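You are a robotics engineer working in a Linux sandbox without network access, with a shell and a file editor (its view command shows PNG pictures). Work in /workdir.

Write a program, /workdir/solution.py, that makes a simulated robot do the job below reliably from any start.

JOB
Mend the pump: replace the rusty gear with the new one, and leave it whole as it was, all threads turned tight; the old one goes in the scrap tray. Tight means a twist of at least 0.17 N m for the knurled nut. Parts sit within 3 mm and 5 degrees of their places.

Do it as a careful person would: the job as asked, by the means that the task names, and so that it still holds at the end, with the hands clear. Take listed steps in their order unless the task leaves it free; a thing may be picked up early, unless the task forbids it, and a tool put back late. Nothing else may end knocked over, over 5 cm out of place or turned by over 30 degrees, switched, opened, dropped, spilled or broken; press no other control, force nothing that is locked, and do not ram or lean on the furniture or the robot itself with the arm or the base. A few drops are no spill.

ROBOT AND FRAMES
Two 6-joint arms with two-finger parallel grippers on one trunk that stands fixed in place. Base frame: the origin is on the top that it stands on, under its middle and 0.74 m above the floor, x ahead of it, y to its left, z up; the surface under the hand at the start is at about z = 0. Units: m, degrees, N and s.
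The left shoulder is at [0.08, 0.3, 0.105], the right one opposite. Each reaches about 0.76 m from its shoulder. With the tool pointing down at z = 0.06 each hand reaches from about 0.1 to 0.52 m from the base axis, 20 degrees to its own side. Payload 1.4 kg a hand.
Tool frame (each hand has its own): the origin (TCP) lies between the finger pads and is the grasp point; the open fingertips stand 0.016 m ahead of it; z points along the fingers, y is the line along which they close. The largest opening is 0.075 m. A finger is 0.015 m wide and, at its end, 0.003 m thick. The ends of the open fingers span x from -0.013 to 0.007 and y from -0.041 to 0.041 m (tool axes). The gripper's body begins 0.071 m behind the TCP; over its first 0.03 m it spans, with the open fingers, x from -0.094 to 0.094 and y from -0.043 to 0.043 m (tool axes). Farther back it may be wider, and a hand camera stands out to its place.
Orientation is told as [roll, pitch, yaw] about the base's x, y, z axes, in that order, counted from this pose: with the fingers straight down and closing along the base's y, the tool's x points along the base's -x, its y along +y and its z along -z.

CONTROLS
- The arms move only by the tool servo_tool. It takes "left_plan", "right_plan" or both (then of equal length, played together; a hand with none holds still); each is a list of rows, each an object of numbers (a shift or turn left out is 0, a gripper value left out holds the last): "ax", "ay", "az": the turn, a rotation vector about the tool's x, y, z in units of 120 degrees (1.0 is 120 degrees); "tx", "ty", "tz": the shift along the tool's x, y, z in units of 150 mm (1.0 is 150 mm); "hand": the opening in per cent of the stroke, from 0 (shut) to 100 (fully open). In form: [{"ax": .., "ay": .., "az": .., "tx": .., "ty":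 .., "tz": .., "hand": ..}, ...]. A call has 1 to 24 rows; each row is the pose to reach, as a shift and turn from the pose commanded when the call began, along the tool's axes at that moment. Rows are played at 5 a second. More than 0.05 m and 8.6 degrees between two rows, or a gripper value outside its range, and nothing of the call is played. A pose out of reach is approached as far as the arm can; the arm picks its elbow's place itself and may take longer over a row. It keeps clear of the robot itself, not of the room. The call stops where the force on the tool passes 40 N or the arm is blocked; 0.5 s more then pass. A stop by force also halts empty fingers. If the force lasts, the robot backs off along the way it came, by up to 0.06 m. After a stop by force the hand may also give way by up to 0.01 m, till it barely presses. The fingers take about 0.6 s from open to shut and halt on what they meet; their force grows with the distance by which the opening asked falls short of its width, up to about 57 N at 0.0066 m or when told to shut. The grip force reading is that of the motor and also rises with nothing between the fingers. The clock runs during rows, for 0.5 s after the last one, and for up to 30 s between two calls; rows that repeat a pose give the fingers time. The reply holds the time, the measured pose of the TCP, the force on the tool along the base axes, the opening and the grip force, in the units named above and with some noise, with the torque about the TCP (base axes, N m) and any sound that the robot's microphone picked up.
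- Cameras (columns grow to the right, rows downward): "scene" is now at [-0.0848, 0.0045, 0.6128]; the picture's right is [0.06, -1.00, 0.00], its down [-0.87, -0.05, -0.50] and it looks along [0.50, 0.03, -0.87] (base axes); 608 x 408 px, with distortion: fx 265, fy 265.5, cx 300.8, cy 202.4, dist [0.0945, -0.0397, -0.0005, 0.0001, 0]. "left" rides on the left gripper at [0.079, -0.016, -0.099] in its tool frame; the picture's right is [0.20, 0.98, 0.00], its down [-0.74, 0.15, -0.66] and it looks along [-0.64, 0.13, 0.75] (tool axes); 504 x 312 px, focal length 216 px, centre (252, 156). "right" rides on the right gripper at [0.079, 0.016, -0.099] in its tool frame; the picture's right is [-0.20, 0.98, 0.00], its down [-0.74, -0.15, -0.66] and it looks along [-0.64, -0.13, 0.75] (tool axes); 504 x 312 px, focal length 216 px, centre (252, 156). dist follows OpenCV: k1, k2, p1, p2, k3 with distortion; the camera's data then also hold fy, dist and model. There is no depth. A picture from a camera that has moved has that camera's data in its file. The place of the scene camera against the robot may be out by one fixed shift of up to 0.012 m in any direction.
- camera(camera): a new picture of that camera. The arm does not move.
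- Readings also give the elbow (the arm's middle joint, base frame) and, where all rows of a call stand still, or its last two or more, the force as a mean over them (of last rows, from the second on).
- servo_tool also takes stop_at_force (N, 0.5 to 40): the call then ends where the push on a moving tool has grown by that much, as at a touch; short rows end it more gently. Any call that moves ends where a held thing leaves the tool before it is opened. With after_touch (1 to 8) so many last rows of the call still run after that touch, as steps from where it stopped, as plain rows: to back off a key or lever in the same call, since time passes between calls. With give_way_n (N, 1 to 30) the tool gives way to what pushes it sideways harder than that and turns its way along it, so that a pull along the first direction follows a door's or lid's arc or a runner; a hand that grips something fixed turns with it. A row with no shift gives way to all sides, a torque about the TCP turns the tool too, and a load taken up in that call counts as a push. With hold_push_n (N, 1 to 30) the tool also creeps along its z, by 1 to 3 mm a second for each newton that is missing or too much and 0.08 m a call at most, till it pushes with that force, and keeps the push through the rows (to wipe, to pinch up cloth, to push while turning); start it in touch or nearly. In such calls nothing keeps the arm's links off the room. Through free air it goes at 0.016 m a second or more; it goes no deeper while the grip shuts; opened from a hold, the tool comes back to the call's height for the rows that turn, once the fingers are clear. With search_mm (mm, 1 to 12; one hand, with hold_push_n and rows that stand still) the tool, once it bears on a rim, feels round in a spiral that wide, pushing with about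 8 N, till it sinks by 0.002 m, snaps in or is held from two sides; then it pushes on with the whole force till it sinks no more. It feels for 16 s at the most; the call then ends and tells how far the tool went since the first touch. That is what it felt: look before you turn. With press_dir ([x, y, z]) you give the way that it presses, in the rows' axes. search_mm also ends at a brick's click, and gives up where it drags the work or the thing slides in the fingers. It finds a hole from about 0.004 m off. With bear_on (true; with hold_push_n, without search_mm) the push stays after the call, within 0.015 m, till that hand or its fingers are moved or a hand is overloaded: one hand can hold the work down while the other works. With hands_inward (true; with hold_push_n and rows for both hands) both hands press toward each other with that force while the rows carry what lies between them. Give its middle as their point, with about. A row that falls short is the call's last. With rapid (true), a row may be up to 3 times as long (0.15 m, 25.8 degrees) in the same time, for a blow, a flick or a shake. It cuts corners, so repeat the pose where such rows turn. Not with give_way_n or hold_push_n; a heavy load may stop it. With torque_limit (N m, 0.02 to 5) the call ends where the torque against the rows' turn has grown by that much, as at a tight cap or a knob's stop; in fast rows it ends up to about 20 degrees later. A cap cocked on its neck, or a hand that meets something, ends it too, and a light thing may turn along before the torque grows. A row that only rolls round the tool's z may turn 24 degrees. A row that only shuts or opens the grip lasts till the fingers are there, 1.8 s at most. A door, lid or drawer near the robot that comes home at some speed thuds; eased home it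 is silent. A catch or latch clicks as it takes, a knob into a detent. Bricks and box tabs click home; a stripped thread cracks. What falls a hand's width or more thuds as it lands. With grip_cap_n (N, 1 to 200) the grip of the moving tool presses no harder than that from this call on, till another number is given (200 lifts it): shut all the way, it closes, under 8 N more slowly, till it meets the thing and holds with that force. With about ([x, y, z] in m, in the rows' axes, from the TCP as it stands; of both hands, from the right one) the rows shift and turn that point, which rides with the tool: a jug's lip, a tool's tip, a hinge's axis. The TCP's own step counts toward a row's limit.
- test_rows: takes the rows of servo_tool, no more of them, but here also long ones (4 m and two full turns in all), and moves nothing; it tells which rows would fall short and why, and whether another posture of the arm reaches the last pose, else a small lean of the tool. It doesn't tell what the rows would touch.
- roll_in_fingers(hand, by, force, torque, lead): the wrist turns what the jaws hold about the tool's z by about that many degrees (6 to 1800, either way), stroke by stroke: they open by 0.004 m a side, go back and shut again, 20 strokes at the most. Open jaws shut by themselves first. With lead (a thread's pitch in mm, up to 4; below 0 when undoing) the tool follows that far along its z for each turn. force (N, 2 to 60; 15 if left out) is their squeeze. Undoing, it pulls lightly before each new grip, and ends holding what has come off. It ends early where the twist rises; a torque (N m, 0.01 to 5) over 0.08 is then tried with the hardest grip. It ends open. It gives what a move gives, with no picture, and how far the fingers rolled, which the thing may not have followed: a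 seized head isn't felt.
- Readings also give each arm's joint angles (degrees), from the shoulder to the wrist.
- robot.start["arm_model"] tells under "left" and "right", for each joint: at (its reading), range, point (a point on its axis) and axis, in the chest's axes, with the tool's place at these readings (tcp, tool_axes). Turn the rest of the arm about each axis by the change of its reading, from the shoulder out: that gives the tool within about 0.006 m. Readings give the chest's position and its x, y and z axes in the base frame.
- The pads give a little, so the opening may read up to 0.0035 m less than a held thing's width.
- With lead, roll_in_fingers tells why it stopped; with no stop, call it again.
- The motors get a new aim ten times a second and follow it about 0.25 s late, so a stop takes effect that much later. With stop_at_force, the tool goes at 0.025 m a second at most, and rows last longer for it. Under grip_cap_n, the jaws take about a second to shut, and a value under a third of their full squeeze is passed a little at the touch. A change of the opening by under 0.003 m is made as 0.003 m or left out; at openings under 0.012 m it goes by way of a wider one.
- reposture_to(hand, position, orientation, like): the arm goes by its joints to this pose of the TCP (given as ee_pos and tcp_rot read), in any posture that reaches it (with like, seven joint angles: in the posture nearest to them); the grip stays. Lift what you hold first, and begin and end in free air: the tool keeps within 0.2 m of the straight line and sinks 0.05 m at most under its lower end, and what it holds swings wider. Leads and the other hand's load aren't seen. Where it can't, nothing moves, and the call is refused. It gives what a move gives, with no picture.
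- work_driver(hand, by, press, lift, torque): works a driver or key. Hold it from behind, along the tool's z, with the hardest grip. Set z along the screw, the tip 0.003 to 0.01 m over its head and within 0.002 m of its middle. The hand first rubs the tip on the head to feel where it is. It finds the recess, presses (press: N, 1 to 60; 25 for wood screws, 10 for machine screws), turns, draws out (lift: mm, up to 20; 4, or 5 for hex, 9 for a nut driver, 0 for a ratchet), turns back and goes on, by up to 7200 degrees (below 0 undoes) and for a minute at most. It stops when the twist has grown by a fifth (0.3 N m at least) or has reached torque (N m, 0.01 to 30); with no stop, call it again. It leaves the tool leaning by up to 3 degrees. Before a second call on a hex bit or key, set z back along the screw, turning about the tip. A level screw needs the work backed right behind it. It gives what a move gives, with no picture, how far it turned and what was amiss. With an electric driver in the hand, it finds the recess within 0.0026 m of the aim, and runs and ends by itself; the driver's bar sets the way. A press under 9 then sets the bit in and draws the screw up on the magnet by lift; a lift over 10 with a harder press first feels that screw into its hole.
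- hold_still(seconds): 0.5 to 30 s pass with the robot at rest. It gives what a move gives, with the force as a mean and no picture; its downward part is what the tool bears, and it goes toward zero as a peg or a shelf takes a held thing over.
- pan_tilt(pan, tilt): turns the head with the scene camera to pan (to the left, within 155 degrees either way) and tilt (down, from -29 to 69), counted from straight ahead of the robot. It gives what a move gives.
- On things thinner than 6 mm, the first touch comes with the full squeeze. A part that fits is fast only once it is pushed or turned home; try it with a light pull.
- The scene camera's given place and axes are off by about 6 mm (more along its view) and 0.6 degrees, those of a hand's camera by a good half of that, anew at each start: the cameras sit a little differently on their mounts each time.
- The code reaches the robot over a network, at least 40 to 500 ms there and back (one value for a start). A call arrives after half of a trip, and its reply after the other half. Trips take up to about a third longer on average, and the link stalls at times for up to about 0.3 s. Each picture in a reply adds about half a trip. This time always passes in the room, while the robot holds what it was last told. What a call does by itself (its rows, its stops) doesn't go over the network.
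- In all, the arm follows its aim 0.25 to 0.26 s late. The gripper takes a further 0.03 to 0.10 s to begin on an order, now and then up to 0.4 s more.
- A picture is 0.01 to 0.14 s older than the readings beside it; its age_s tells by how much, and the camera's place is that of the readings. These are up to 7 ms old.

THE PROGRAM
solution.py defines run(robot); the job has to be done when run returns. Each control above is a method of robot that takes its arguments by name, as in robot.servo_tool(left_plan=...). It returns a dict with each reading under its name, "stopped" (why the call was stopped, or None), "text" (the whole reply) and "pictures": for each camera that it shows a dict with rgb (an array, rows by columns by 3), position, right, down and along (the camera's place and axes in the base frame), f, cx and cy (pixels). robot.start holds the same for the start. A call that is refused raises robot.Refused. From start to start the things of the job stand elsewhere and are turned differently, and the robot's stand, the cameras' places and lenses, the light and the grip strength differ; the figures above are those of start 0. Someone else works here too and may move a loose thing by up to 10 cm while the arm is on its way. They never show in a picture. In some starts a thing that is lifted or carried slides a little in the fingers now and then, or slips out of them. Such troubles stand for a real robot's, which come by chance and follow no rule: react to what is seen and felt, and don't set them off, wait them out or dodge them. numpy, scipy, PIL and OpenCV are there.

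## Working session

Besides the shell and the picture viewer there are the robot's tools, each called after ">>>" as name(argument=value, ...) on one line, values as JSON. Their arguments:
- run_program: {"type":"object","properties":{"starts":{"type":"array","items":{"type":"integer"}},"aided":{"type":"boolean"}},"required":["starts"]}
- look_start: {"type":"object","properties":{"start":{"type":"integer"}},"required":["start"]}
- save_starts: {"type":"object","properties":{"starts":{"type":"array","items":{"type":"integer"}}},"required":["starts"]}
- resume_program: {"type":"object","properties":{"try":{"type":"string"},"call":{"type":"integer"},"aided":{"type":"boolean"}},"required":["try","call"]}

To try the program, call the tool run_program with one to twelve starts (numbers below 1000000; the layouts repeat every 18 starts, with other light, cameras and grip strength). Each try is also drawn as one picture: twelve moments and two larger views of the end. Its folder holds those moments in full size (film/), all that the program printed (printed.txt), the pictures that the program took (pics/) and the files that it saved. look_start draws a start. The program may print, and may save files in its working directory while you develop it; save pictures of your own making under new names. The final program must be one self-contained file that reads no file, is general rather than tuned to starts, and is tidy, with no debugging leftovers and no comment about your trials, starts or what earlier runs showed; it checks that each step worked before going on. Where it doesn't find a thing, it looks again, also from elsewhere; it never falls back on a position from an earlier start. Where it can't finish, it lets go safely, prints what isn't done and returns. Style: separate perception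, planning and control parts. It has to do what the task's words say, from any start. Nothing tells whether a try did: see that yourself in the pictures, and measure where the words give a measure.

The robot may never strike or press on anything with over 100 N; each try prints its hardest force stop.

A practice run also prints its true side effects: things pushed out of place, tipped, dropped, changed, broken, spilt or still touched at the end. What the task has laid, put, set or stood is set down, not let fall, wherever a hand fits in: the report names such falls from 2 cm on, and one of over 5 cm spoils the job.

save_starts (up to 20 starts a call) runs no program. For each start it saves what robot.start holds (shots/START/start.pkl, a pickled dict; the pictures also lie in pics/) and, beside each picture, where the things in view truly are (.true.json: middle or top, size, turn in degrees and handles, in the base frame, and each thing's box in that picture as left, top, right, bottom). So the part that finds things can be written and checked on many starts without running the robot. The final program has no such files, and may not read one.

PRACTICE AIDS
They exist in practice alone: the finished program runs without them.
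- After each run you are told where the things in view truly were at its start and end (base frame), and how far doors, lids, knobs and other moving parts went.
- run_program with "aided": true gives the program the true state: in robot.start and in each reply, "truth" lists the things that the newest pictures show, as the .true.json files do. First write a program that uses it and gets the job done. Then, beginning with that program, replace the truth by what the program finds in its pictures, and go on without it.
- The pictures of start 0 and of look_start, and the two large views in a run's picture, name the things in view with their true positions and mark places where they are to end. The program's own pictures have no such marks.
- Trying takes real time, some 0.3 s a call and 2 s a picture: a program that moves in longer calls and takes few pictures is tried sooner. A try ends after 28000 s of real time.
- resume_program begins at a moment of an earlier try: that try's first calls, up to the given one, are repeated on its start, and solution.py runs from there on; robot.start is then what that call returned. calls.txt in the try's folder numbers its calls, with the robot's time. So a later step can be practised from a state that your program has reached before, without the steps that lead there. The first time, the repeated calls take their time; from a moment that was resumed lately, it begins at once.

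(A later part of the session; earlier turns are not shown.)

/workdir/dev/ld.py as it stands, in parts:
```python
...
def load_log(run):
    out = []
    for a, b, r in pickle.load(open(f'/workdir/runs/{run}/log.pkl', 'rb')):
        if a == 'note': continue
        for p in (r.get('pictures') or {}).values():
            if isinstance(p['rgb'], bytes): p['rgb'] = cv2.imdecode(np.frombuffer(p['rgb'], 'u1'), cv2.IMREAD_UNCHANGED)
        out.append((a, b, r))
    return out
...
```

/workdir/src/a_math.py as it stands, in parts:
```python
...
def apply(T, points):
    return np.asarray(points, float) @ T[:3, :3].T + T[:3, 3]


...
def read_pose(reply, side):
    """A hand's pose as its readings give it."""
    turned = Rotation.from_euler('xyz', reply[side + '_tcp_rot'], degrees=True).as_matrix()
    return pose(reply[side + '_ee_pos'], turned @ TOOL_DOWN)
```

```bash
cd /workdir && cat src/h3_handler.py src/h4_mechanic.py src/i_job.py
```

```text
# ======================================================================================
# Control: taking loose parts and setting them down
# ======================================================================================

class Handler(Scout):
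    def pick_up(self, part, for_pump):
        """Takes a loose part from where it lies; for the pump, if it can, in a grip that it can be put in with."""
        hand = self.hand
        for _ in range(5):
            if part.place is None and not part.mounted:
                self.seek(part)
            if part.mounted:
                raise Trouble(f'the {part.name} has landed on its pins')
            planned, grip = part.place, self.planner.best_grip(part, for_pump)
            log('grip', part.name, 'pinch', part.pinches.index(grip.pinch), 'lean', lean_of(inv(grip.tool) @ planned) / DEG, 'tool tilt', 180 - tilt_of(grip.tool) / DEG, 'heading', heading(grip.tool) / DEG, 'o', grip.opening / MM)  #dev
            self.travel(backed(grip.tool, 2 * HOVER), grip.opening)
            if not self.spot(part):
                self.seek(part)
            elif is_near(planned, part.place, 12 * MM, 6 * DEG):
                break
        else:
            raise Trouble(f'the {part.name} does not stay put')
        tool = inv(planned) @ grip.tool
        self.move(backed(part.place @ tool, HOVER - 3 * MM), ease=True)
        if not self.spot(part) or not is_near(planned, part.place, 18 * MM, 10 * DEG):
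            raise Trouble(f'the {part.name} has moved')
        hand.settle(backed(part.place @ tool, HOVER - 6 * MM), 1.2 * MM, 2)
        self.move(part.place @ tool, 0.03, free=False)
        log('at grip', mmdeg(gap(hand.pose, part.place @ tool)))  #dev
        self.close_on(part, part.place, grip)
        self.lift(12 * MM)

    def fetch(self, part):
        """Ends with the part in the hand so that it can be put into the pump; it may take some new grips to get there."""
        for _ in range(7):
            if not self.held:
                self.pick_up(part, for_pump=True)
            self.look()
            if self.planner.seating(part, self.pinch, self.hold, part.approach) is not None:
                return
            self.park(part)
        raise Trouble(f'no grip of the {part.name} suits the pump')

    def park(self, part):
        """Sets the held part down on the ribbed rest or on the bench."""
        bench = self.bench
        for _ in range(6):
            place, on_rest = self.planner.parking(part, self.pinch, self.hold)
            planned, rest = place @ inv(self.hold), bench.rest.place
            log('parking', part.name, place[:3, 3] / MM, 'tilt', tilt_of(place) / DEG, 'lean', lean_of(self.hold) / DEG)  #dev
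            self.travel(moved(planned, UP * 0.03))
            view = self.look()
            if not on_rest or self.spot(bench.rest, view):
                tool = (bench.rest.place @ inv(rest) @ place if on_rest else place) @ inv(self.hold)
                if not is_near(planned, tool, 20 * MM, 5 * DEG):
                    continue
                if self.lower(tool) < 8 * MM:
                    self.leave(part, on_rest)
                    return
                self.lift(25 * MM)
            bench.shunned.append(place[:2, 3])
        raise Trouble(f'the {part.name} cannot be set down')

    def leave(self, part, on_rest):
        """Lets go of a part that has been lowered, and looks how it comes to lie."""
        tips = [] if on_rest else gripper_at(self.hand.pose, self.hand.opening)
        left = self.release(self.pinch.wide)
        if tilt_of(left) < 20 * DEG:
            part.place, part.fallen = level(left, lowest([(part.shape, left)] + tips)), False
        else:
            part.lose(left)
        self.withdraw(HOVER + 5 * MM)
        if part.is_lost or not self.spot(part):
            self.seek(part)

    def put_aside(self, part):
        """Ends with the part lying where it does not hinder the work at the pump."""
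        if not self.held and self.bench.lies_on_pump(part):
            self.pick_up(part, for_pump=False)
        if self.held:
            self.park(part)

    def scrap(self, part):
        """Ends with the part lying in the tray."""
        bench, tray = self.bench, self.bench.tray
        if bench.in_tray(part):
            return
        if not self.held:
            self.pick_up(part, for_pump=False)
        if tray.place is None:
            self.seek(tray)
        for _ in range(4):
            planned, tool = tray.place, self.planner.into_tray(part, self.pinch, self.hold)
            self.travel(moved(tool, UP * 0.045))
            if not self.spot(tray):
                self.seek(tray)
            if is_near(planned, tray.place, 12 * MM, 8 * DEG):
                break
        if self.lower(moved(tool, (tray.place - planned)[:3, 3]), 20 * MM) > 15 * MM:
            raise Trouble(f'the {part.name} does not go down into the tray')
        left = self.release(self.pinch.wide)
        part.lose(left)
        self.withdraw(HOVER + 15 * MM)
        if not self.hunt(part, rounds=1):
            part.place = left
        if not bench.in_tray(part):
            raise Trouble(f'the {part.name} is not in the tray')

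    def set_down_here(self):
        """The last resort with a held part."""
        if self.held:
            self.lower(moved(self.hand.pose, -UP * lowest([(self.held.shape, self.hand.pose @ self.hold)])))
            self.leave(self.held, False)

    def recover(self, part=None):
        """After a trouble: ends with the hand empty and in free air, and with the part's whereabouts known."""
        self.back_off()
        if self.held:
            self.park(self.held)
        elif part:
            self.take_stock(part)

    def move_clear(self):
        self.travel(self.hand.pose_at(self.hand.chain.zero), None if self.held else STROKE)


# ======================================================================================
# Control: the work at the pump. Each skill goes on from whatever state its part is in.
# ======================================================================================

PITCH = 1.25 * MM       # of the studs' thread
THREAD = 8 * MM         # a nut's way from its seat to the end of the thread
TIGHT = 0.45            # N m; the job asks for 0.17, and the reading is off by up to 0.1


class Mechanic(Handler):
    # Where to try in turn when a part does not go down: x and y in mm, and a turn in mm at its rim.
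    ASIDES = np.array([(0, 0, 0)] * 3 + [(1, 0, 0.5), (-1, 0, -0.5), (0, 1, -1), (0, -1, 1), (0, 0, 0),
                                         (0, 2, 0), (0, -2, 0), (2, 0, 0), (-2, 0, 0)]) * MM

    def __init__(self, robot):
        super().__init__(robot)
        self.trim = np.zeros(3)         # what the tool's aim at a stud needs so that it is true

    # ---- taking out

    def reach_into_pump(self, tool, opening):
        """Brings the open fingers to a pose that is given in the pump's frame."""
        pump = self.bench.pump
        self.travel(backed(pump.place @ tool, HOVER + 6 * MM), opening)
        self.sight_pump()
        self.move(backed(pump.place @ tool, HOVER - 4 * MM), ease=True)
        self.move(pump.place @ tool, 0.03)
        self.hand.settle(pump.place @ tool, 1.0 * MM, 2)

    def seize(self, part, pinch):
        """Takes hold of a mounted part; a little higher up if the fingertips meet something wider under it."""
        hand, grip = self.hand, self.planner.mounted_grip(part, pinch)
        self.reach_into_pump(grip.tool, grip.opening)
        hand.grip(0)
        if hand.opening > pinch.width + 2 * MM:
            log('too wide', hand.opening / MM)  #dev
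            hand.grip(grip.opening)
            self.withdraw(2 * MM)
        self.close_on(part, self.bench.pump.place @ moved(part.seat, UP * part.rise), grip)

    def height_in_pump(self):
        return (inv(self.bench.pump.place) @ self.hand.pose @ self.hold)[2, 3]

    def draw_out(self, part, pull=25 * MM):
        """Draws the held part straight up off its pins; the motors aim up to `pull` beyond where it sticks."""
        hand, up = self.hand, self.bench.pump.place[:3, 2]
        start, first = hand.pose, self.height_in_pump()
        part.mounted, lift = True, 0.0
        while self.height_in_pump() < part.mouth + 2 * MM:
            risen = self.height_in_pump() - first
            lift += 12 * MM if lift < 20 * MM or risen > lift - 6 * MM else 7 * MM
            if lift - risen > pull:
                raise Trouble(f'the {part.name} does not come out')
            self.move(moved(start, up * lift), 0.025, free=False, ease=True)
            log('drawn', lift / MM, (self.height_in_pump() - first) / MM, hand.force, brief(hand.reply))  #dev
        part.mounted = False

    def remove(self, part):
        """Ends with a mounted part off its pins, in the hand."""
        if part in self.bench.nuts:
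            self.unscrew(part)
        else:
            self.seize(part, part.pinch)
        self.draw_out(part, 72 * MM if part is self.bench.sprocket else 25 * MM)

    def take_off(self, part):
        if part.mounted:
            self.remove(part)
        self.put_aside(part)
        if part.mounted:
            raise Trouble(f'the {part.name} is still on the pump')

    def discard(self, part):
        if part.mounted:
            self.remove(part)
        self.scrap(part)

    # ---- putting in

    def choose_seat(self, part, approach):
        seat = self.planner.seating(part, self.pinch, self.hold, approach)
        if seat is None:
            raise Trouble(f'the {part.name} has slid in the fingers')
        return seat

    def put_in(self, part, approach, depth):
        """Fetches the part and threads it onto its pins, down to `depth` over its seat."""
        hand, pump = self.hand, self.bench.pump

        def tool(height, aside=(0, 0, 0)):
            place = moved(seat, (*aside[:2], height - seat[2, 3]), UP * aside[2] / part.radius * bool(part.period))
            return pump.place @ place @ inv(self.hold)

        self.fetch(part)
        seat = self.choose_seat(part, approach)
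        height, bottom = part.mouth, seat[2, 3] + depth
        self.travel(tool(height + 16 * MM))
        self.sight_pump()
        seat = self.choose_seat(part, heading(seat @ inv(self.hold)))
        for aside in self.ASIDES:
            self.move(tool(height + 5 * MM, aside), 0.03, ease=True)
            self.sight_pump()
            hand.settle(tool(height + 3 * MM, aside), point=self.hold[:3, 3])
            goal = height + 3 * MM
            while self.height_in_pump() < goal + 3 * MM and goal > bottom - 3 * MM:
                goal = max(goal - 9 * MM, bottom - 4 * MM)
                self.move(tool(goal, aside), 0.015, free=False)
                log('   down', goal / MM, mmdeg(gap(seat, inv(pump.place) @ hand.pose @ self.hold)), hand.force, brief(hand.reply))  #dev
            self.sight_pump()
            height = self.height_in_pump()
            if height < bottom + 2.2 * MM:
                part.seat = seat
                part.mount(height - seat[2, 3])
                return
            log('blocked', mmdeg(gap(seat, inv(pump.place) @ hand.pose @ self.hold)))  #dev
        self.draw_out(part)
        raise Trouble(f'the {part.name} does not go in')

    def leave_seated(self, part):
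        """Lets go of a part in the pump, and looks whether it is on its seat."""
        self.release(self.hand.opening + 10 * MM)
        self.withdraw()
        if not self.is_on_pins(part) or part.rise:
            raise Trouble(f'the {part.name} is not on its seat')

    def install(self, part):
        if part.mounted and part.rise:
            self.remove(part)
        if not part.mounted:
            self.put_in(part, part.approach, 0)
            self.leave_seated(part)

    def install_gear(self, gear):
        """The gear's seat is turned so that its teeth go between those of the drive gear."""
        bench = self.bench
        if not gear.mounted and self.visit(self.planner.viewpoint(apply(bench.pump.place @ gear.seat, gear.middle), -30, 0.07)):
            yaw, score = drive_gear_yaw(self.sight_pump(), bench)
            log('drive gear', yaw / DEG, score)  #dev
            if score > GOOD_FIT:
                gear.seat = pose(gear.seat[:3, 3]) @ spin(wrap(gear.period / 2 - yaw, gear.period))
        self.install(gear)

    # ---- the sprocket

    def press_home(self, part):
        """Presses the held part down until it snaps. False if the fingers slide down it instead."""
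        hand, home = self.hand, self.bench.pump.place @ part.seat @ inv(self.hold)
        for push in np.arange(8, 65, 7) * MM:
            whole = self.move(moved(home, -UP * push), 0.02, free=False)
            log('   push', push / MM, mmdeg(gap(home, hand.pose)), hand.force, brief(hand.reply))  #dev
            sunk = (home - hand.pose)[2, 3]
            if 'snap' in hand.reply['text'] or sunk > 5 * MM or not whole:
                break
        self.move(moved(home, -UP * sunk), free=False)
        return sunk < 5 * MM

    def is_fast(self):
        """Tries the held part with a light pull."""
        hand = self.hand
        hand.relax()
        start = hand.pose
        self.move(moved(start, UP * 5 * MM), 0.02, free=False)
        risen = (hand.pose - start)[2, 3]
        log('   pull', mmdeg(gap(start, hand.pose)), hand.force, brief(hand.reply))  #dev
        self.move(start, 0.02, free=False)
        return risen < 2.8 * MM

    def click_on(self, part):
        if part.mounted and part.rise > 4 * MM:
            self.remove(part)
        if part.mounted:
            self.seize(part, SPROCKET_HUB)
        else:
            self.put_in(part, part.approach, 3 * MM)
        for _ in range(3):
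            firm = self.press_home(part)
            if self.is_fast():
                self.leave_seated(part)
                return
            if not firm:
                break
        raise Trouble(f'the {part.name} does not click on')

    # ---- the nuts

    def stud(self, nut):
        """The pose of the TCP's place on a stud when its nut is down."""
        return self.bench.pump.place @ pose(apply(nut.seat, nut.pinch.tcp))

    def heading_at(self, nut, near):
        """The tool's heading on a stud, counted so that it is near the given one."""
        return near + wrap(heading(inv(self.stud(nut)) @ self.hand.pose) - near)

    def about_stud(self, nut, marks, openings=None, **options):
        """Leads the tool through one (heading, rise) on a stud after the other; `openings` go by the marks' numbers.
        False if it was stopped."""
        hand, centre = self.hand, self.stud(nut)
        points, rows = [marks[0]], [0]
        for before, mark in zip(marks, marks[1:]):
            points += list(np.linspace(before, mark, int(abs(mark[0] - before[0]) / (22.6 * DEG)) + 2)[1:])
            rows.append(len(points) - 1)
        path = [hand.motor_angles(centre @ pointing_down(UP * rise + self.trim, yaw)) for yaw, rise in points]
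        if any(angles is None for angles in path):
            raise Trouble(f'the hand cannot turn at the {nut.name}')
        openings = {rows[number]: opening for number, opening in (openings or {}).items()}
        whole = hand.follow(path, openings, free=False, rapid=True, **options)
        log('   stroke', marks[-1][0] / DEG, marks[-1][1] / MM, 'at', (inv(centre) @ hand.pose)[:3, 3] / MM, 'o', hand.opening / MM,  #dev
            'F', hand.force, 'M', hand.moment, 'lag', (hand.aim - hand.angles)[5] / DEG, hand.reply['clock'], brief(hand.reply))  #dev
        return whole

    def reach_nut(self, nut, rise):
        """Brings the open fingers round a mounted nut. Returns their heading."""
        first, last = self.planner.stroke(self.stud(nut), rise, rise + 6 * MM)
        self.reach_into_pump(pointing_down(apply(nut.seat, nut.pinch.tcp) + UP * rise, (first + last) / 2), nut.pinch.snug)
        return (first + last) / 2

    def regrip(self, nut, rise, now, first):
        """Opens the fingers at the heading `now` and shuts them on the nut again at the heading `first`."""
        whole = self.about_stud(nut, [(now, rise)] * 3 + [(first, rise)] * 5, {1: nut.pinch.snug, 5: 0})
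        if not whole or not nut.pinch.fits(self.hand.opening):
            raise Trouble(f'the fingers lost the {nut.name}')
        error = (inv(self.stud(nut)) @ self.hand.pose)[:3, 3] - UP * rise
        self.trim = np.clip(self.trim - 0.5 * error, -4 * MM, 4 * MM)

    def unscrew(self, nut):
        """Turns the nut until it follows a light pull, and keeps hold of it."""
        run, self.trim = min(nut.rise, THREAD), np.zeros(3)
        now = self.reach_nut(nut, run)
        if run > THREAD / 2:        # a thread that has only just caught lets go again after it has been turned in a little
            self.regrip(nut, run, now, now)
            self.about_stud(nut, [(now, run - 2 * MM), (now - 60 * DEG, run - 2 * MM)], torque_limit=TIGHT)
            now = self.heading_at(nut, now)
        while run < 2 * THREAD:
            rise = min(run, THREAD)
            first, last = self.planner.stroke(self.stud(nut), rise, rise + 2 * MM)
            self.regrip(nut, rise, now, first)
            now, run = last, run + PITCH * (last - first) / (360 * DEG)
            rise = min(run, THREAD)
            end = (last, rise + (14 * MM if rise > THREAD - 1 * MM else 0))
            if not self.about_stud(nut, [(first, rise), (max(first, last - 45 * DEG), rise), end, end]):
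                raise Trouble(f'the hand was stopped at the {nut.name}')
            if (inv(self.stud(nut)) @ self.hand.pose)[2, 3] > rise + 4.5 * MM:
                self.take(nut, nut.pinch, inv(pointing_down(nut.pinch.tcp, last)))
                return
        raise Trouble(f'the {nut.name} does not come off')

    def screw_on(self, nut):
        if nut.mounted and nut.rise > 3 * MM:
            self.remove(nut)
        if nut.mounted:
            now = self.reach_nut(nut, nut.rise)
            self.tighten(nut, now, THREAD, THREAD - nut.rise)
        else:
            _, now = self.planner.stroke(self.stud(nut), 5 * MM, 9 * MM)
            self.put_in(nut, now, THREAD + 0.5 * MM)
            self.tighten(nut, self.heading_at(nut, now), max(nut.rise, 5 * MM), 0)
        self.take(nut, nut.pinch, inv(self.hand.pose) @ self.bench.pump.place @ nut.seat)
        self.leave_seated(nut)

    def tighten(self, nut, now, top, run):
        """Runs the nut, which is `run` below the rise `top` at which its thread begins, down in swift strokes and then
        in short steps until the twist is high enough."""
        hand, self.held, self.trim = self.hand, None, np.zeros(3)
        is_gripped = hand.squeezes
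        while run < 2 * THREAD:
            rise = top - min(run, THREAD)
            first, last = self.planner.stroke(self.stud(nut), rise, rise + 1 * MM)
            if not is_gripped:
                self.regrip(nut, rise, now, last)
                now = last
            swift = run < THREAD - 2 * MM
            while now > first + 1 * DEG:
                step = min(now - first, (5 if hand.moment[2] > 0.6 * TIGHT else 180 if swift else 20) * DEG)
                guard = {'torque_limit': TIGHT} if step > 21 * DEG else {}
                if not self.about_stud(nut, [(now, rise - 2 * MM), (now - step, rise - 3 * MM)], **guard):
                    step, swift = max(now - self.heading_at(nut, now - step / 2), 5 * DEG), False
                if not nut.pinch.fits(hand.opening):
                    raise Trouble(f'the fingers lost the {nut.name}')
                if hand.moment[2] > TIGHT:
                    return
                now, run = now - step, run + PITCH * step / (360 * DEG)
            is_gripped = False
        raise Trouble(f'the {nut.name} does not get tight')


# ======================================================================================
# The job
# ======================================================================================

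Step = namedtuple('Step', 'name action part', defaults=[None])


class Job:
    SAME_TROUBLES, TROUBLES = 4, 12         # a step is given up after so many

    def __init__(self, robot):
        self.mechanic = Mechanic(robot)
        self.bench = self.mechanic.bench
        self.troubles = (Trouble, robot.Refused)

    def steps(self):
        mechanic, bench = self.mechanic, self.bench

        def each(verb, skill, *parts):
            return [Step(f'{verb} the {part.name}', partial(skill, part), part) for part in parts]

        return [Step('survey the bench', mechanic.survey),
                Step('find the pump with the hand', mechanic.calibrate),
                Step('find the new gear', partial(mechanic.seek, bench.new_gear)),
                *each('take off', mechanic.take_off, bench.sprocket, *bench.nuts, bench.cover, bench.plate),
                *each('scrap', mechanic.discard, bench.old_gear),
                *each('put in', mechanic.install_gear, bench.new_gear),
                *each('put on', mechanic.install, bench.plate, bench.cover),
                *each('screw on', mechanic.screw_on, *bench.nuts),
                *each('click on', mechanic.click_on, bench.sprocket),
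                Step('move clear', mechanic.move_clear)]

    def attempt(self, step):
        """Does a step; after a trouble, it takes stock and goes on from there. False if it has to be given up."""
        counts = Counter()
        while max(counts.values(), default=0) < self.SAME_TROUBLES and sum(counts.values()) < self.TROUBLES:
            try:
                if counts:
                    self.mechanic.recover(step.part)
                step.action()
                return True
            except self.troubles as trouble:
                print(f'Trying to {step.name}: {trouble}.')
                on_trouble(self, step, trouble)  #dev
                counts[str(trouble)] += 1
        return False

    def let_go_safely(self):
        for action in (self.mechanic.recover, self.mechanic.set_down_here, self.mechanic.move_clear):
            with suppress(*self.troubles):
                action()

    def carry_out(self):
        """Returns the names of the steps that are not done."""
        steps, undone, old_gear = self.steps(), [], self.bench.old_gear
        for number, step in enumerate(steps):
            if not self.attempt(step):
                self.let_go_safely()
                if step.part is not old_gear or old_gear.mounted:
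                    return undone + [later.name for later in steps[number:]]
                undone.append(step.name)
        return undone


def run(robot):
    undone = Job(robot).carry_out()
    print('Not done: ' + ', '.join(undone) + '.' if undone else 'The pump is mended.')
```

```bash
cd /workdir && cat dev/hooks.py dev/rec.py dev/summ.py dev/sub.py; df -h /workdir | tail -1; ls runs | tail -20
```

```text
def _last_truth(robot):
    for e in reversed(robot.log):
        if e[0] == 'camera': return e[2].get('truth') or []
    return []
_NAMES = {'rusty gear': 'rusty gear', 'new gear': 'new gear', 'wear plate': 'wear plate', 'cover': 'cover', 'first nut': 'nut', 'second nut': 'nut', 'sprocket': 'sprocket', 'scrap tray': 'scrap tray', 'ribbed rest': 'rest'}
def truth_of(M, thing):
    return 'T:' + ' '.join(f"({t['centre'][0]*1e3:.0f},{t['centre'][1]*1e3:.0f},{t['foot_top_z'][0]*1e3:.0f} y{t['yaw']:.0f} t{t['tilt']})" for t in _last_truth(M.robot) if _NAMES.get(thing.name, '?') in t['name'] and 'centre' in t)
def check_held(M, view):
    T = inv(M.bench.pump.place) @ M.hand.pose @ M.hold
    log('   held at', T[:3, 3] / MM, tilt_of(T) / DEG, 'hold', M.hold[:3, 3] / MM, truth_of(M, M.held))
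DROPS = {'chance': 0.0, 'left': 0, 'rng': None, 'only': None}
def inject(M, path):
    """Dev only: lets the load fall on the way, to practise the recovery."""
    D = DROPS
    if not M.held or D['left'] <= 0 or D['rng'].random() > D['chance'] or (D['only'] and M.held.name not in D['only']): return
    D['left'] -= 1; H = M.hand
    k = int(D['rng'].integers(0, len(path))); k = min(k, int(D['rng'].integers(0, len(path)))) if D['rng'].random() < 0.3 else k
    log('INJECT', M.held.name, k, len(path))
    rows = path[:k + 2]
    H.follow(rows + rows[-1:], {max(0, k - 1): H.opening + 12 * MM, len(rows): 0})
    M.check_hold()
    raise Trouble('injected, but caught again')
def on_trouble(job, step, trouble):
    import traceback
    job.n_troubles = getattr(job, 'n_troubles', 0) + 1
    log('TROUBLE', job.n_troubles, step.name, '|', trouble, '|', ' > '.join(f.name for f in traceback.extract_tb(trouble.__traceback__)[1:]))
    checkpoint(job.mechanic.robot, f't{job.n_troubles}', job)
    if job.n_troubles > 24: raise RuntimeError('too many troubles')
def play(robot, job, first=0, last=99, recover=False):
    global _robot; _robot = robot
    import time, traceback
    for k, step in enumerate(job.steps()):
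        if first <= k <= last:
            log('=====', k, step.name, 'clock', job.mechanic.hand.reply['clock'], 'cpu', round(time.process_time())); job.at = k
            try:
                if recover and k == first:
                    action = step.action
                    def once(state=[0]):
                        state[0] += 1
                        if state[0] == 1: raise Trouble('resumed')
                        action()
                    step = step._replace(action=once)
                ok = job.attempt(step)
            except Exception:
                log('CRASH', traceback.format_exc()); raise
            if not ok:
                log('GIVE UP', step.name); print('GIVE UP', step.name); job.let_go_safely(); return
            checkpoint(robot, str(k + 1), job)
    log('DONE', job.mechanic.hand.reply['clock']); print('DONE')

import pickle as _pickle, builtins as _b
_robot = None
_out = open('log.txt', 'w')
def log(*a):
    _b.print(_robot.n if _robot else '', *[np.round(x, 2) if isinstance(x, (np.ndarray, float, np.floating)) else x for x in a], file=_out); _out.flush()
np.set_printoptions(suppress=True, linewidth=200)
class _Rec:
    def __init__(s, robot):
        s._r = robot; s.start = robot.start; s.Refused = robot.Refused; s.log = [('start', {}, robot.start)]; s.n = 0
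    def __getattr__(s, name):
        f = getattr(s._r, name)
        def g(**kw):
            r = f(**kw); s.n += 1; s.log.append((name, kw, r)); return r
        return g
    def note(s, **kw): s.log.append(('note', kw, {}))
    def save(s):
        def small(r):
            return {**r, 'pictures': {k: {**p, 'rgb': cv2.imencode('.png', np.asarray(p['rgb']))[1].tobytes()} for k, p in r['pictures'].items()}} if r.get('pictures') else r
        _pickle.dump([(a, b, small(r)) for a, b, r in s.log], open('log.pkl', 'wb'))
def mmdeg(g): return np.r_[g[:3] / MM, g[3:] / DEG]
def brief(r):
    keep = [l for l in r['text'].split('\n') if not l.startswith(('left_', 'right_', 'chest', 'head', 'clock', 'left joints allow', 'right joints allow'))]
    return ' | '.join(keep) + (' STOPPED:' + str(r['stopped']) if r['stopped'] else '')
def run(robot):
    rec = _Rec(robot)
    try: main(rec)
    finally: rec.save()
class _P(_pickle.Pickler):
    def persistent_id(s, o):
        if isinstance(o, _Rec): return 'robot'
        if _robot is not None and o is _robot.Refused: return 'refused'
        if isinstance(o, type) and globals().get(o.__name__) is o and o.__module__ == __name__: return 'class ' + o.__name__
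class _U(_pickle.Unpickler):
    def persistent_load(s, p): return s.robot if p == 'robot' else s.robot.Refused if p == 'refused' else globals()[p[6:]]
def checkpoint(robot, name, obj):
    log('CHECKPOINT', name, 'call', robot.n)
    with open(f'cp_{name}.pkl', 'wb') as f: _P(f).dump((robot.n, obj))
def restore(robot, run, name):
    u = _U(open(f'/workdir/runs/{run}/cp_{name}.pkl', 'rb')); u.robot = robot
    robot.n, obj = u.load(); robot.log += [('skipped', {}, {})] * robot.n
    return obj
import sys, glob, re
for f in sorted(glob.glob(f'/workdir/runs/{sys.argv[1]}_start*/log.txt'), key=lambda f: int(re.search(r'start(\d+)', f).group(1))):
    L = open(f).read().split('\n'); out = []; inj = False
    for i, l in enumerate(L):
        w = l.split()
        if 'INJECT' in l: inj = True
        if 'SLIPPED' in l:
            T = next((re.search(r'T:(.+)', x).group(1) for x in L[i:i + 40] if ('hunt view' in x or ' rise ' in x) and re.search(r'T:(.+)', x)), '?')
            out.append(f"\n   {w[0]} {'inj' if inj else 'REAL'} {l[l.index('SLIPPED') + 8:l.index('[') - 5]} z{l[l.index('['):l.index(']')].split()[-1]} -> {T} |"); inj = False
        elif 'CLOSE' in l and ('rusty' not in l or out): out.append(f"{w[0]}:{re.search(r' (-?[0-9.]+) \[', l).group(1)}")
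        elif 'TROUBLE' in l and 'slipped' not in l: out.append(f"\n   {w[0]} TROUBLE {l.split('|')[1].strip()}")
        elif 'parking' in l and float(w[-1]) > 8: out.append(f'park(lean {float(w[-1]):.0f})')
        elif ' grip ' in l and 'pinch' in l and (float(w[w.index('lean') + 1]) > 4 or w[w.index('pinch') + 1] != '0'): out.append(f"grip(p{w[w.index('pinch') + 1]} l{float(w[w.index('lean') + 1]):.0f})")
        elif 'too wide' in l or 'blocked' in l or 'DRAG' in l: out.append(w[0] + ':' + w[1])
        elif 'DONE' in l or 'GIVE UP' in l or 'CRASH' in l: out.append('\n   ' + l)
    s = ' '.join(out); s = re.sub(r'(\n   \d+ TROUBLE ([^\n]*?)) *(?:\n   \d+ TROUBLE \2 *)+', r'\1 (again) ', s)
    print(f.split('/')[-2], s)
def sub(path, old, new, count=1):
    path = '/workdir/' + path
    s = open(path).read()
    assert old in s, (path, old)
    open(path, 'w').write(s.replace(old, new, count))
/dev/vda        252G  6.5G   75G   8% /
028_start16
028_start19
028_start4
028_start5
028_start6
028_start7
028_start9
029_start6
030_start20
030_start21
030_start22
030_start23
030_start24
030_start25
030_start26
030_start27
030_start28
030_start29
030_start30
030_start31
```

```bash
cd /workdir && cat dev/ld.py | head -60; sed -n '/^40[0-9] /p;/^41[0-9] /p;/^42[0-5] /p' runs/030_start25/log.txt | cut -c1-260
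```

```text
import os,sys,glob,pickle
_cwd=os.getcwd(); os.chdir('/tmp')
__name__='__ld__'
exec(compile(open('/workdir/solution.py').read(),'solution','exec'))
os.chdir(_cwd)
_src=open('/workdir/dev/vis.py').read(); exec(_src[_src.index('def draw'):_src.index('def read_pose')])
def log(*a): print(*[np.round(x, 2) if isinstance(x, (np.ndarray, float, np.floating)) else x for x in a])
def load_log(run):
    out = []
    for a, b, r in pickle.load(open(f'/workdir/runs/{run}/log.pkl', 'rb')):
        if a == 'note': continue
        for p in (r.get('pictures') or {}).values():
            if isinstance(p['rgb'], bytes): p['rgb'] = cv2.imdecode(np.frombuffer(p['rgb'], 'u1'), cv2.IMREAD_UNCHANGED)
        out.append((a, b, r))
    return out
class Diverged(BaseException): pass
class _R:
    """Replays a log."""
    class Refused(Exception): pass
    next = None; stop = 10 ** 9
    def __getattr__(s, name):
        def g(**kw):
            if s.next is not None: return s.next
            s.n += 1
            if s.n > s.stop or s.n >= len(s.full) or s.full[s.n][0] != name: raise Diverged(f'{s.n} {name}')
            s.log = s.full[:s.n + 1]; return s.full[s.n][2]
        return g
def checkpoint(*a): pass
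def openrun(prefix, cp):
    global _robot
    run = os.path.basename(sorted(glob.glob(f'/workdir/runs/{prefix}'))[-1]); R = _R(); R.log = []
    job = restore(R, run, str(cp)); R.full = load_log(run); R.log = R.full[:R.n + 1]; R.start = R.full[0][2]; _robot = R
    return job, R
def view_at(job, R, n):
    H = job.mechanic.hand
    for e in R.full[max(0, n - 6):n]:
        if H.side + '_ee_pos' in e[2]: H.take(e[2])
    R.next = R.full[n][2]; v = H.look(); R.next = None; return v
400 travelled 8 rows [ 1.97 -1.14  1.45  0.   -0.37  0.04]
401    hunt view 0.71 T:(151,-83,0 y-80 t90) (208,19,0 y91 t0)
401    CLOSE first nut 1.51 [145.72 -84.12  14.27] 90.06 98.11
401 grip first nut pinch 0 lean 57.06 tool tilt 33.0 heading -170.5 o 40.5
402 travelled 17 rows [-0.14 -0.7   0.83 -0.27 -0.05 -0.05]
403    spot first nut fallen 0.71 [130.9  -84.18  14.43  98.12  91.64] [-3.03  1.91  0.16  0.17  1.64 -0.43] T:(151,-83,0 y-80 t90) (208,19,0 y91 t0)
405    spot first nut fallen 0.71 [130.34 -84.75  15.04  98.1   91.58] [-0.57 -0.57  0.6   0.04 -0.05  0.38] T:(151,-83,0 y-80 t90) (208,19,0 y91 t0)
407    settled [ 0.87 -0.01  0.23 -0.12  0.   -0.15] 1
408 at grip [ 0.65 -0.76 -0.07 -0.05 -0.07 -0.01]
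409 closed on first nut 23.6 50.4
411    in hand first nut 0.59 [ 0.1   0.18 -0.29 -0.06 -0.27  0.02] 0.62 [ 0.35  0.19 -1.29 -0.05 -1.32 -0.27]
411    held at [-155.24 -232.89   23.77] 92.17 hold [-14.02   0.23  18.43] T:(150,-80,8 y-80 t90) (208,19,0 y91 t0)
411 parking first nut [298.5   -4.07   2.3 ] tilt 15.32 lean 57.32
413 travelled 40 rows [-0.6  -0.45  1.42 -0.27  0.92  0.16]
414    in hand first nut 0.79 [ 0.48  0.15 -0.11 -0.06  0.98  0.1 ] 0.81 [ 1.    0.11 -0.16 -0.05  2.1   0.09]
414    held at [  14.69 -155.69   29.65] 14.99 hold [-13.64   0.2   18.61] T:(306,-8,29 y126 t15) (208,19,0 y91 t0)
418 lowered [ 0.31 -1.73 -1.29 -0.27 -0.19 -0.11] [ 0.7 -1.5  3.3] -7.5
422    spot first nut  0.79 [299.56  -5.52   0.59 -54.1    0.08] [ 0.19  0.78  0.84 -0.    0.08 -0.14] T:(308,-8,0 y126 t0) (208,19,0 y91 t0)
422 grip first nut pinch 0 lean 0.0 tool tilt 0.0 heading -53.96 o 40.5
423 travelled 13 rows [-0.03 -1.05  1.79 -0.42 -0.25 -0.29]
424    spot first nut  0.64 [303.81  -6.5    0.29 -54.16   0.03] [ 4.25 -0.98 -0.3  -0.    0.03 -0.2 ] T:(308,-8,0 y126 t0) (208,19,0 y91 t0)
```

```bash
cd /workdir && cat > /tmp/q.py <<'E'
exec(open('/workdir/dev/ld.py').read())
L = load_log('030_start25')
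last=None
for n,(a,b,r) in enumerate(L):
    if 400<=n<=425 and 'left_elbow' in r:
        T=read_pose(r,'left')
        lf=[t for t in (r.get('truth') or []) if 'leaflet' in t['name']]
        print(n,a,np.round(T[:3,3]*1e3),'elbow',np.round(np.array(r['left_elbow'])*1e3),'wrist',np.round(apply(T,[-.044,0,-.2])*1e3),'cam',np.round(apply(T,[.079,0,-.1])*1e3),r['left_joint angles'],r['left_force'],[(np.round(np.array(t['centre'])*1e3),t['yaw']) for t in lf])
print([t for t in L[0][2]['truth'] if 'leaflet' in t['name']])
m=L[0][2]['arm_model']['left']
for k in range(7): print(m['at'][k],m['range'][k],m['point'][k],m['axis'][k])
print(m['tcp'],m['tool_axes'])
E
OMP_NUM_THREADS=1 python3 /tmp/q.py; grep leaflet runs/030_start25/log.txt; ls runs/030_start25 runs/030_start25/film
```

```text
400 servo_tool [127. -80.  90.] elbow [100. 150. 332.] wrist [165. -95. 290.] cam [ 63. -30. 188.] [75.2, 30.9, 0.0, 73.2, 73.6, 88.6, 40.4] [0.0, -0.8, -1.0] []
402 servo_tool [180. -86.  60.] elbow [131. 147. 323.] wrist [251. -68. 251.] cam [298. -60. 100.] [65.0, 34.4, 0.0, 75.3, 77.9, 57.4, -105.8] [0.3, -0.4, 0.8] []
404 servo_tool [161. -86.  38.] elbow [126. 145. 324.] wrist [238. -69. 227.] cam [281. -63.  74.] [66.9, 34.1, 0.0, 81.3, 72.3, 55.5, -104.7] [2.1, -3.3, 0.6] []
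406 servo_tool [161. -87.  38.] elbow [125. 146. 324.] wrist [237. -69. 227.] cam [280. -63.  75.] [67.0, 33.9, 0.0, 81.6, 71.8, 55.8, -104.5] [3.3, -5.3, -0.1] []
407 servo_tool [159. -88.  38.] elbow [124. 146. 325.] wrist [236. -69. 227.] cam [279. -63.  75.] [67.2, 33.8, 0.0, 81.7, 71.3, 55.6, -103.8] [3.0, -2.9, -0.7] []
408 servo_tool [151. -89.  26.] elbow [121. 145. 325.] wrist [228. -70. 215.] cam [270. -64.  62.] [68.3, 33.7, 0.0, 84.7, 67.8, 55.3, -102.7] [0.6, 1.8, 0.7] []
409 servo_tool [150. -89.  26.] elbow [121. 145. 325.] wrist [227. -70. 215.] cam [270. -65.  62.] [68.5, 33.7, 0.0, 84.7, 67.7, 55.4, -102.7] [1.0, 0.8, 2.2] []
410 servo_tool [150. -87.  35.] elbow [121. 146. 325.] wrist [227. -70. 224.] cam [270. -63.  71.] [68.4, 33.4, 0.0, 83.2, 70.2, 55.4, -102.4] [1.4, -0.9, -2.8] []
412 servo_tool [217. -18.  77.] elbow [175. 167. 318.] wrist [348.  -1. 234.] cam [234.  79. 158.] [49.1, 36.2, 0.0, 76.4, 78.3, 53.4, -15.2] [1.0, -2.2, 0.5] [(array([527., 274., 133.]), -88.0)]
413 servo_tool [307. -10.  57.] elbow [227. 198. 302.] wrist [432.  97. 178.] cam [310.  -3. 184.] [31.5, 41.7, 0.0, 80.0, 73.0, 51.0, 65.1] [-4.8, 2.3, 2.2] [(array([528., 274., 133.]), -88.0)]
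415 servo_tool [306. -12.  43.] elbow [228. 195. 300.] wrist [430.  94. 167.] cam [307.  -6. 170.] [31.9, 42.4, 0.0, 81.6, 69.9, 51.8, 65.6] [-4.6, 1.6, 2.3] [(array([528., 275., 133.]), -88.0)]
416 servo_tool [305. -13.  28.] elbow [232. 192. 295.] wrist [430.  92. 152.] cam [307.  -8. 156.] [32.2, 43.9, 0.0, 82.6, 67.8, 51.6, 65.8] [-2.1, 1.2, 0.1] [(array([529., 277., 133.]), -88.0)]
417 servo_tool [306. -12.  27.] elbow [233. 192. 295.] wrist [431.  94. 150.] cam [308.  -6. 154.] [31.9, 44.0, 0.0, 82.7, 67.4, 51.5, 65.6] [-0.6, -0.1, 2.5] [(array([529., 277., 133.]), -88.0)]
418 servo_tool [307. -12.  27.] elbow [233. 192. 294.] wrist [431.  94. 149.] cam [309.  -6. 154.] [31.8, 44.1, 0.0, 82.7, 67.3, 51.2, 65.8] [0.7, -1.5, 3.3] [(array([529., 278., 133.]), -88.0)]
419 servo_tool [306. -14.  28.] elbow [233. 192. 295.] wrist [431.  93. 150.] cam [309.  -7. 155.] [32.0, 44.1, 0.0, 82.7, 67.4, 51.2, 65.9] [-2.8, 1.3, 0.5] [(array([529., 278., 133.]), -88.0)]
420 servo_tool [306. -13.  28.] elbow [233. 192. 295.] wrist [431.  93. 150.] cam [309.  -7. 155.] [32.0, 44.1, 0.0, 82.7, 67.4, 51.2, 65.8] [-2.8, 1.3, -0.1] [(array([529., 278., 133.]), -88.0)]
421 servo_tool [320.  -4.  48.] elbow [237. 198. 294.] wrist [445. 103. 170.] cam [322.   3. 175.] [29.9, 44.3, 0.0, 77.5, 73.6, 51.5, 62.9] [-6.5, 1.3, -0.5] [(array([533., 286., 133.]), -87.0)]
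423 servo_tool [299. -16.  70.] elbow [170. 157. 315.] wrist [325. -43. 272.] cam [249.  49. 167.] [52.4, 37.3, 0.0, 67.1, 73.6, 89.0, 0.9] [0.6, 0.1, -2.1] [(array([533., 286., 133.]), -87.0)]
425 servo_tool [304. -18.  48.] elbow [173. 156. 313.] wrist [329. -43. 250.] cam [253.  48. 144.] [51.9, 38.1, 0.0, 70.8, 68.5, 88.7, 0.7] [1.6, -3.1, 2.8] [(array([533., 286., 133.]), -87.0)]
[{'name': 'leaflet', 'centre': [0.527, 0.274, 0.133], 'size': [0.42, 0.193, 0.265], 'yaw': -88.0, 'tilt': 0, 'foot_top_z': [0.0, 0.265]}]
0.54 [-148.0, 173.0] [0.06, 0.3, -0.0409] [0.0, 0.0, -1.0]
25.33 [-88.0, 118.0] [0.08, 0.2998, 0.0] [0.0094, 1.0, 0.0]
0.01 [0.0, 0.0] [0.08, 0.2998, 0.0] [0.0, 0.0, 0.0]
76.41 [2.0, 175.0] [0.1929, 0.2987, 0.2387] [0.0094, 1.0, 0.0]
78.93 [-88.0, 88.0] [0.445, 0.2964, 0.2476] [0.0094, 1.0, 0.0]
89.59 [2.0, 178.0] [0.4836, 0.296, 0.1731] [0.9999, -0.0094, -0.0116]
0.65 [-118.0, 118.0] [0.4437, 0.2961, 0.1383] [0.0117, 0.007, 0.9999]
[0.3982, 0.2951, 0.0078] [[-0.9999, -0.0019, 0.0117], [-0.002, 1.0, -0.007], [-0.0117, -0.007, -0.9999]]
11 leaflet [424.66 291.54   2.  ] True
runs/030_start25:
calls.txt
cp_1.pkl
cp_10.pkl
cp_11.pkl
cp_12.pkl
cp_13.pkl
cp_14.pkl
cp_15.pkl
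cp_16.pkl
cp_2.pkl
cp_3.pkl
cp_4.pkl
cp_5.pkl
cp_6.pkl
cp_7.pkl
cp_8.pkl
cp_9.pkl
cp_t1.pkl
cp_t2.pkl
cp_t3.pkl
film
film.png
log.pkl
log.txt
pics
printed.txt
solution.py

runs/030_start25/film:
00_0s.png
01_38s.png
02_78s.png
03_121s.png
04_170s.png
05_243s.png
06_385s.png
07_528s.png
08_690s.png
09_809s.png
10_948s.png
11_1089s.png
```

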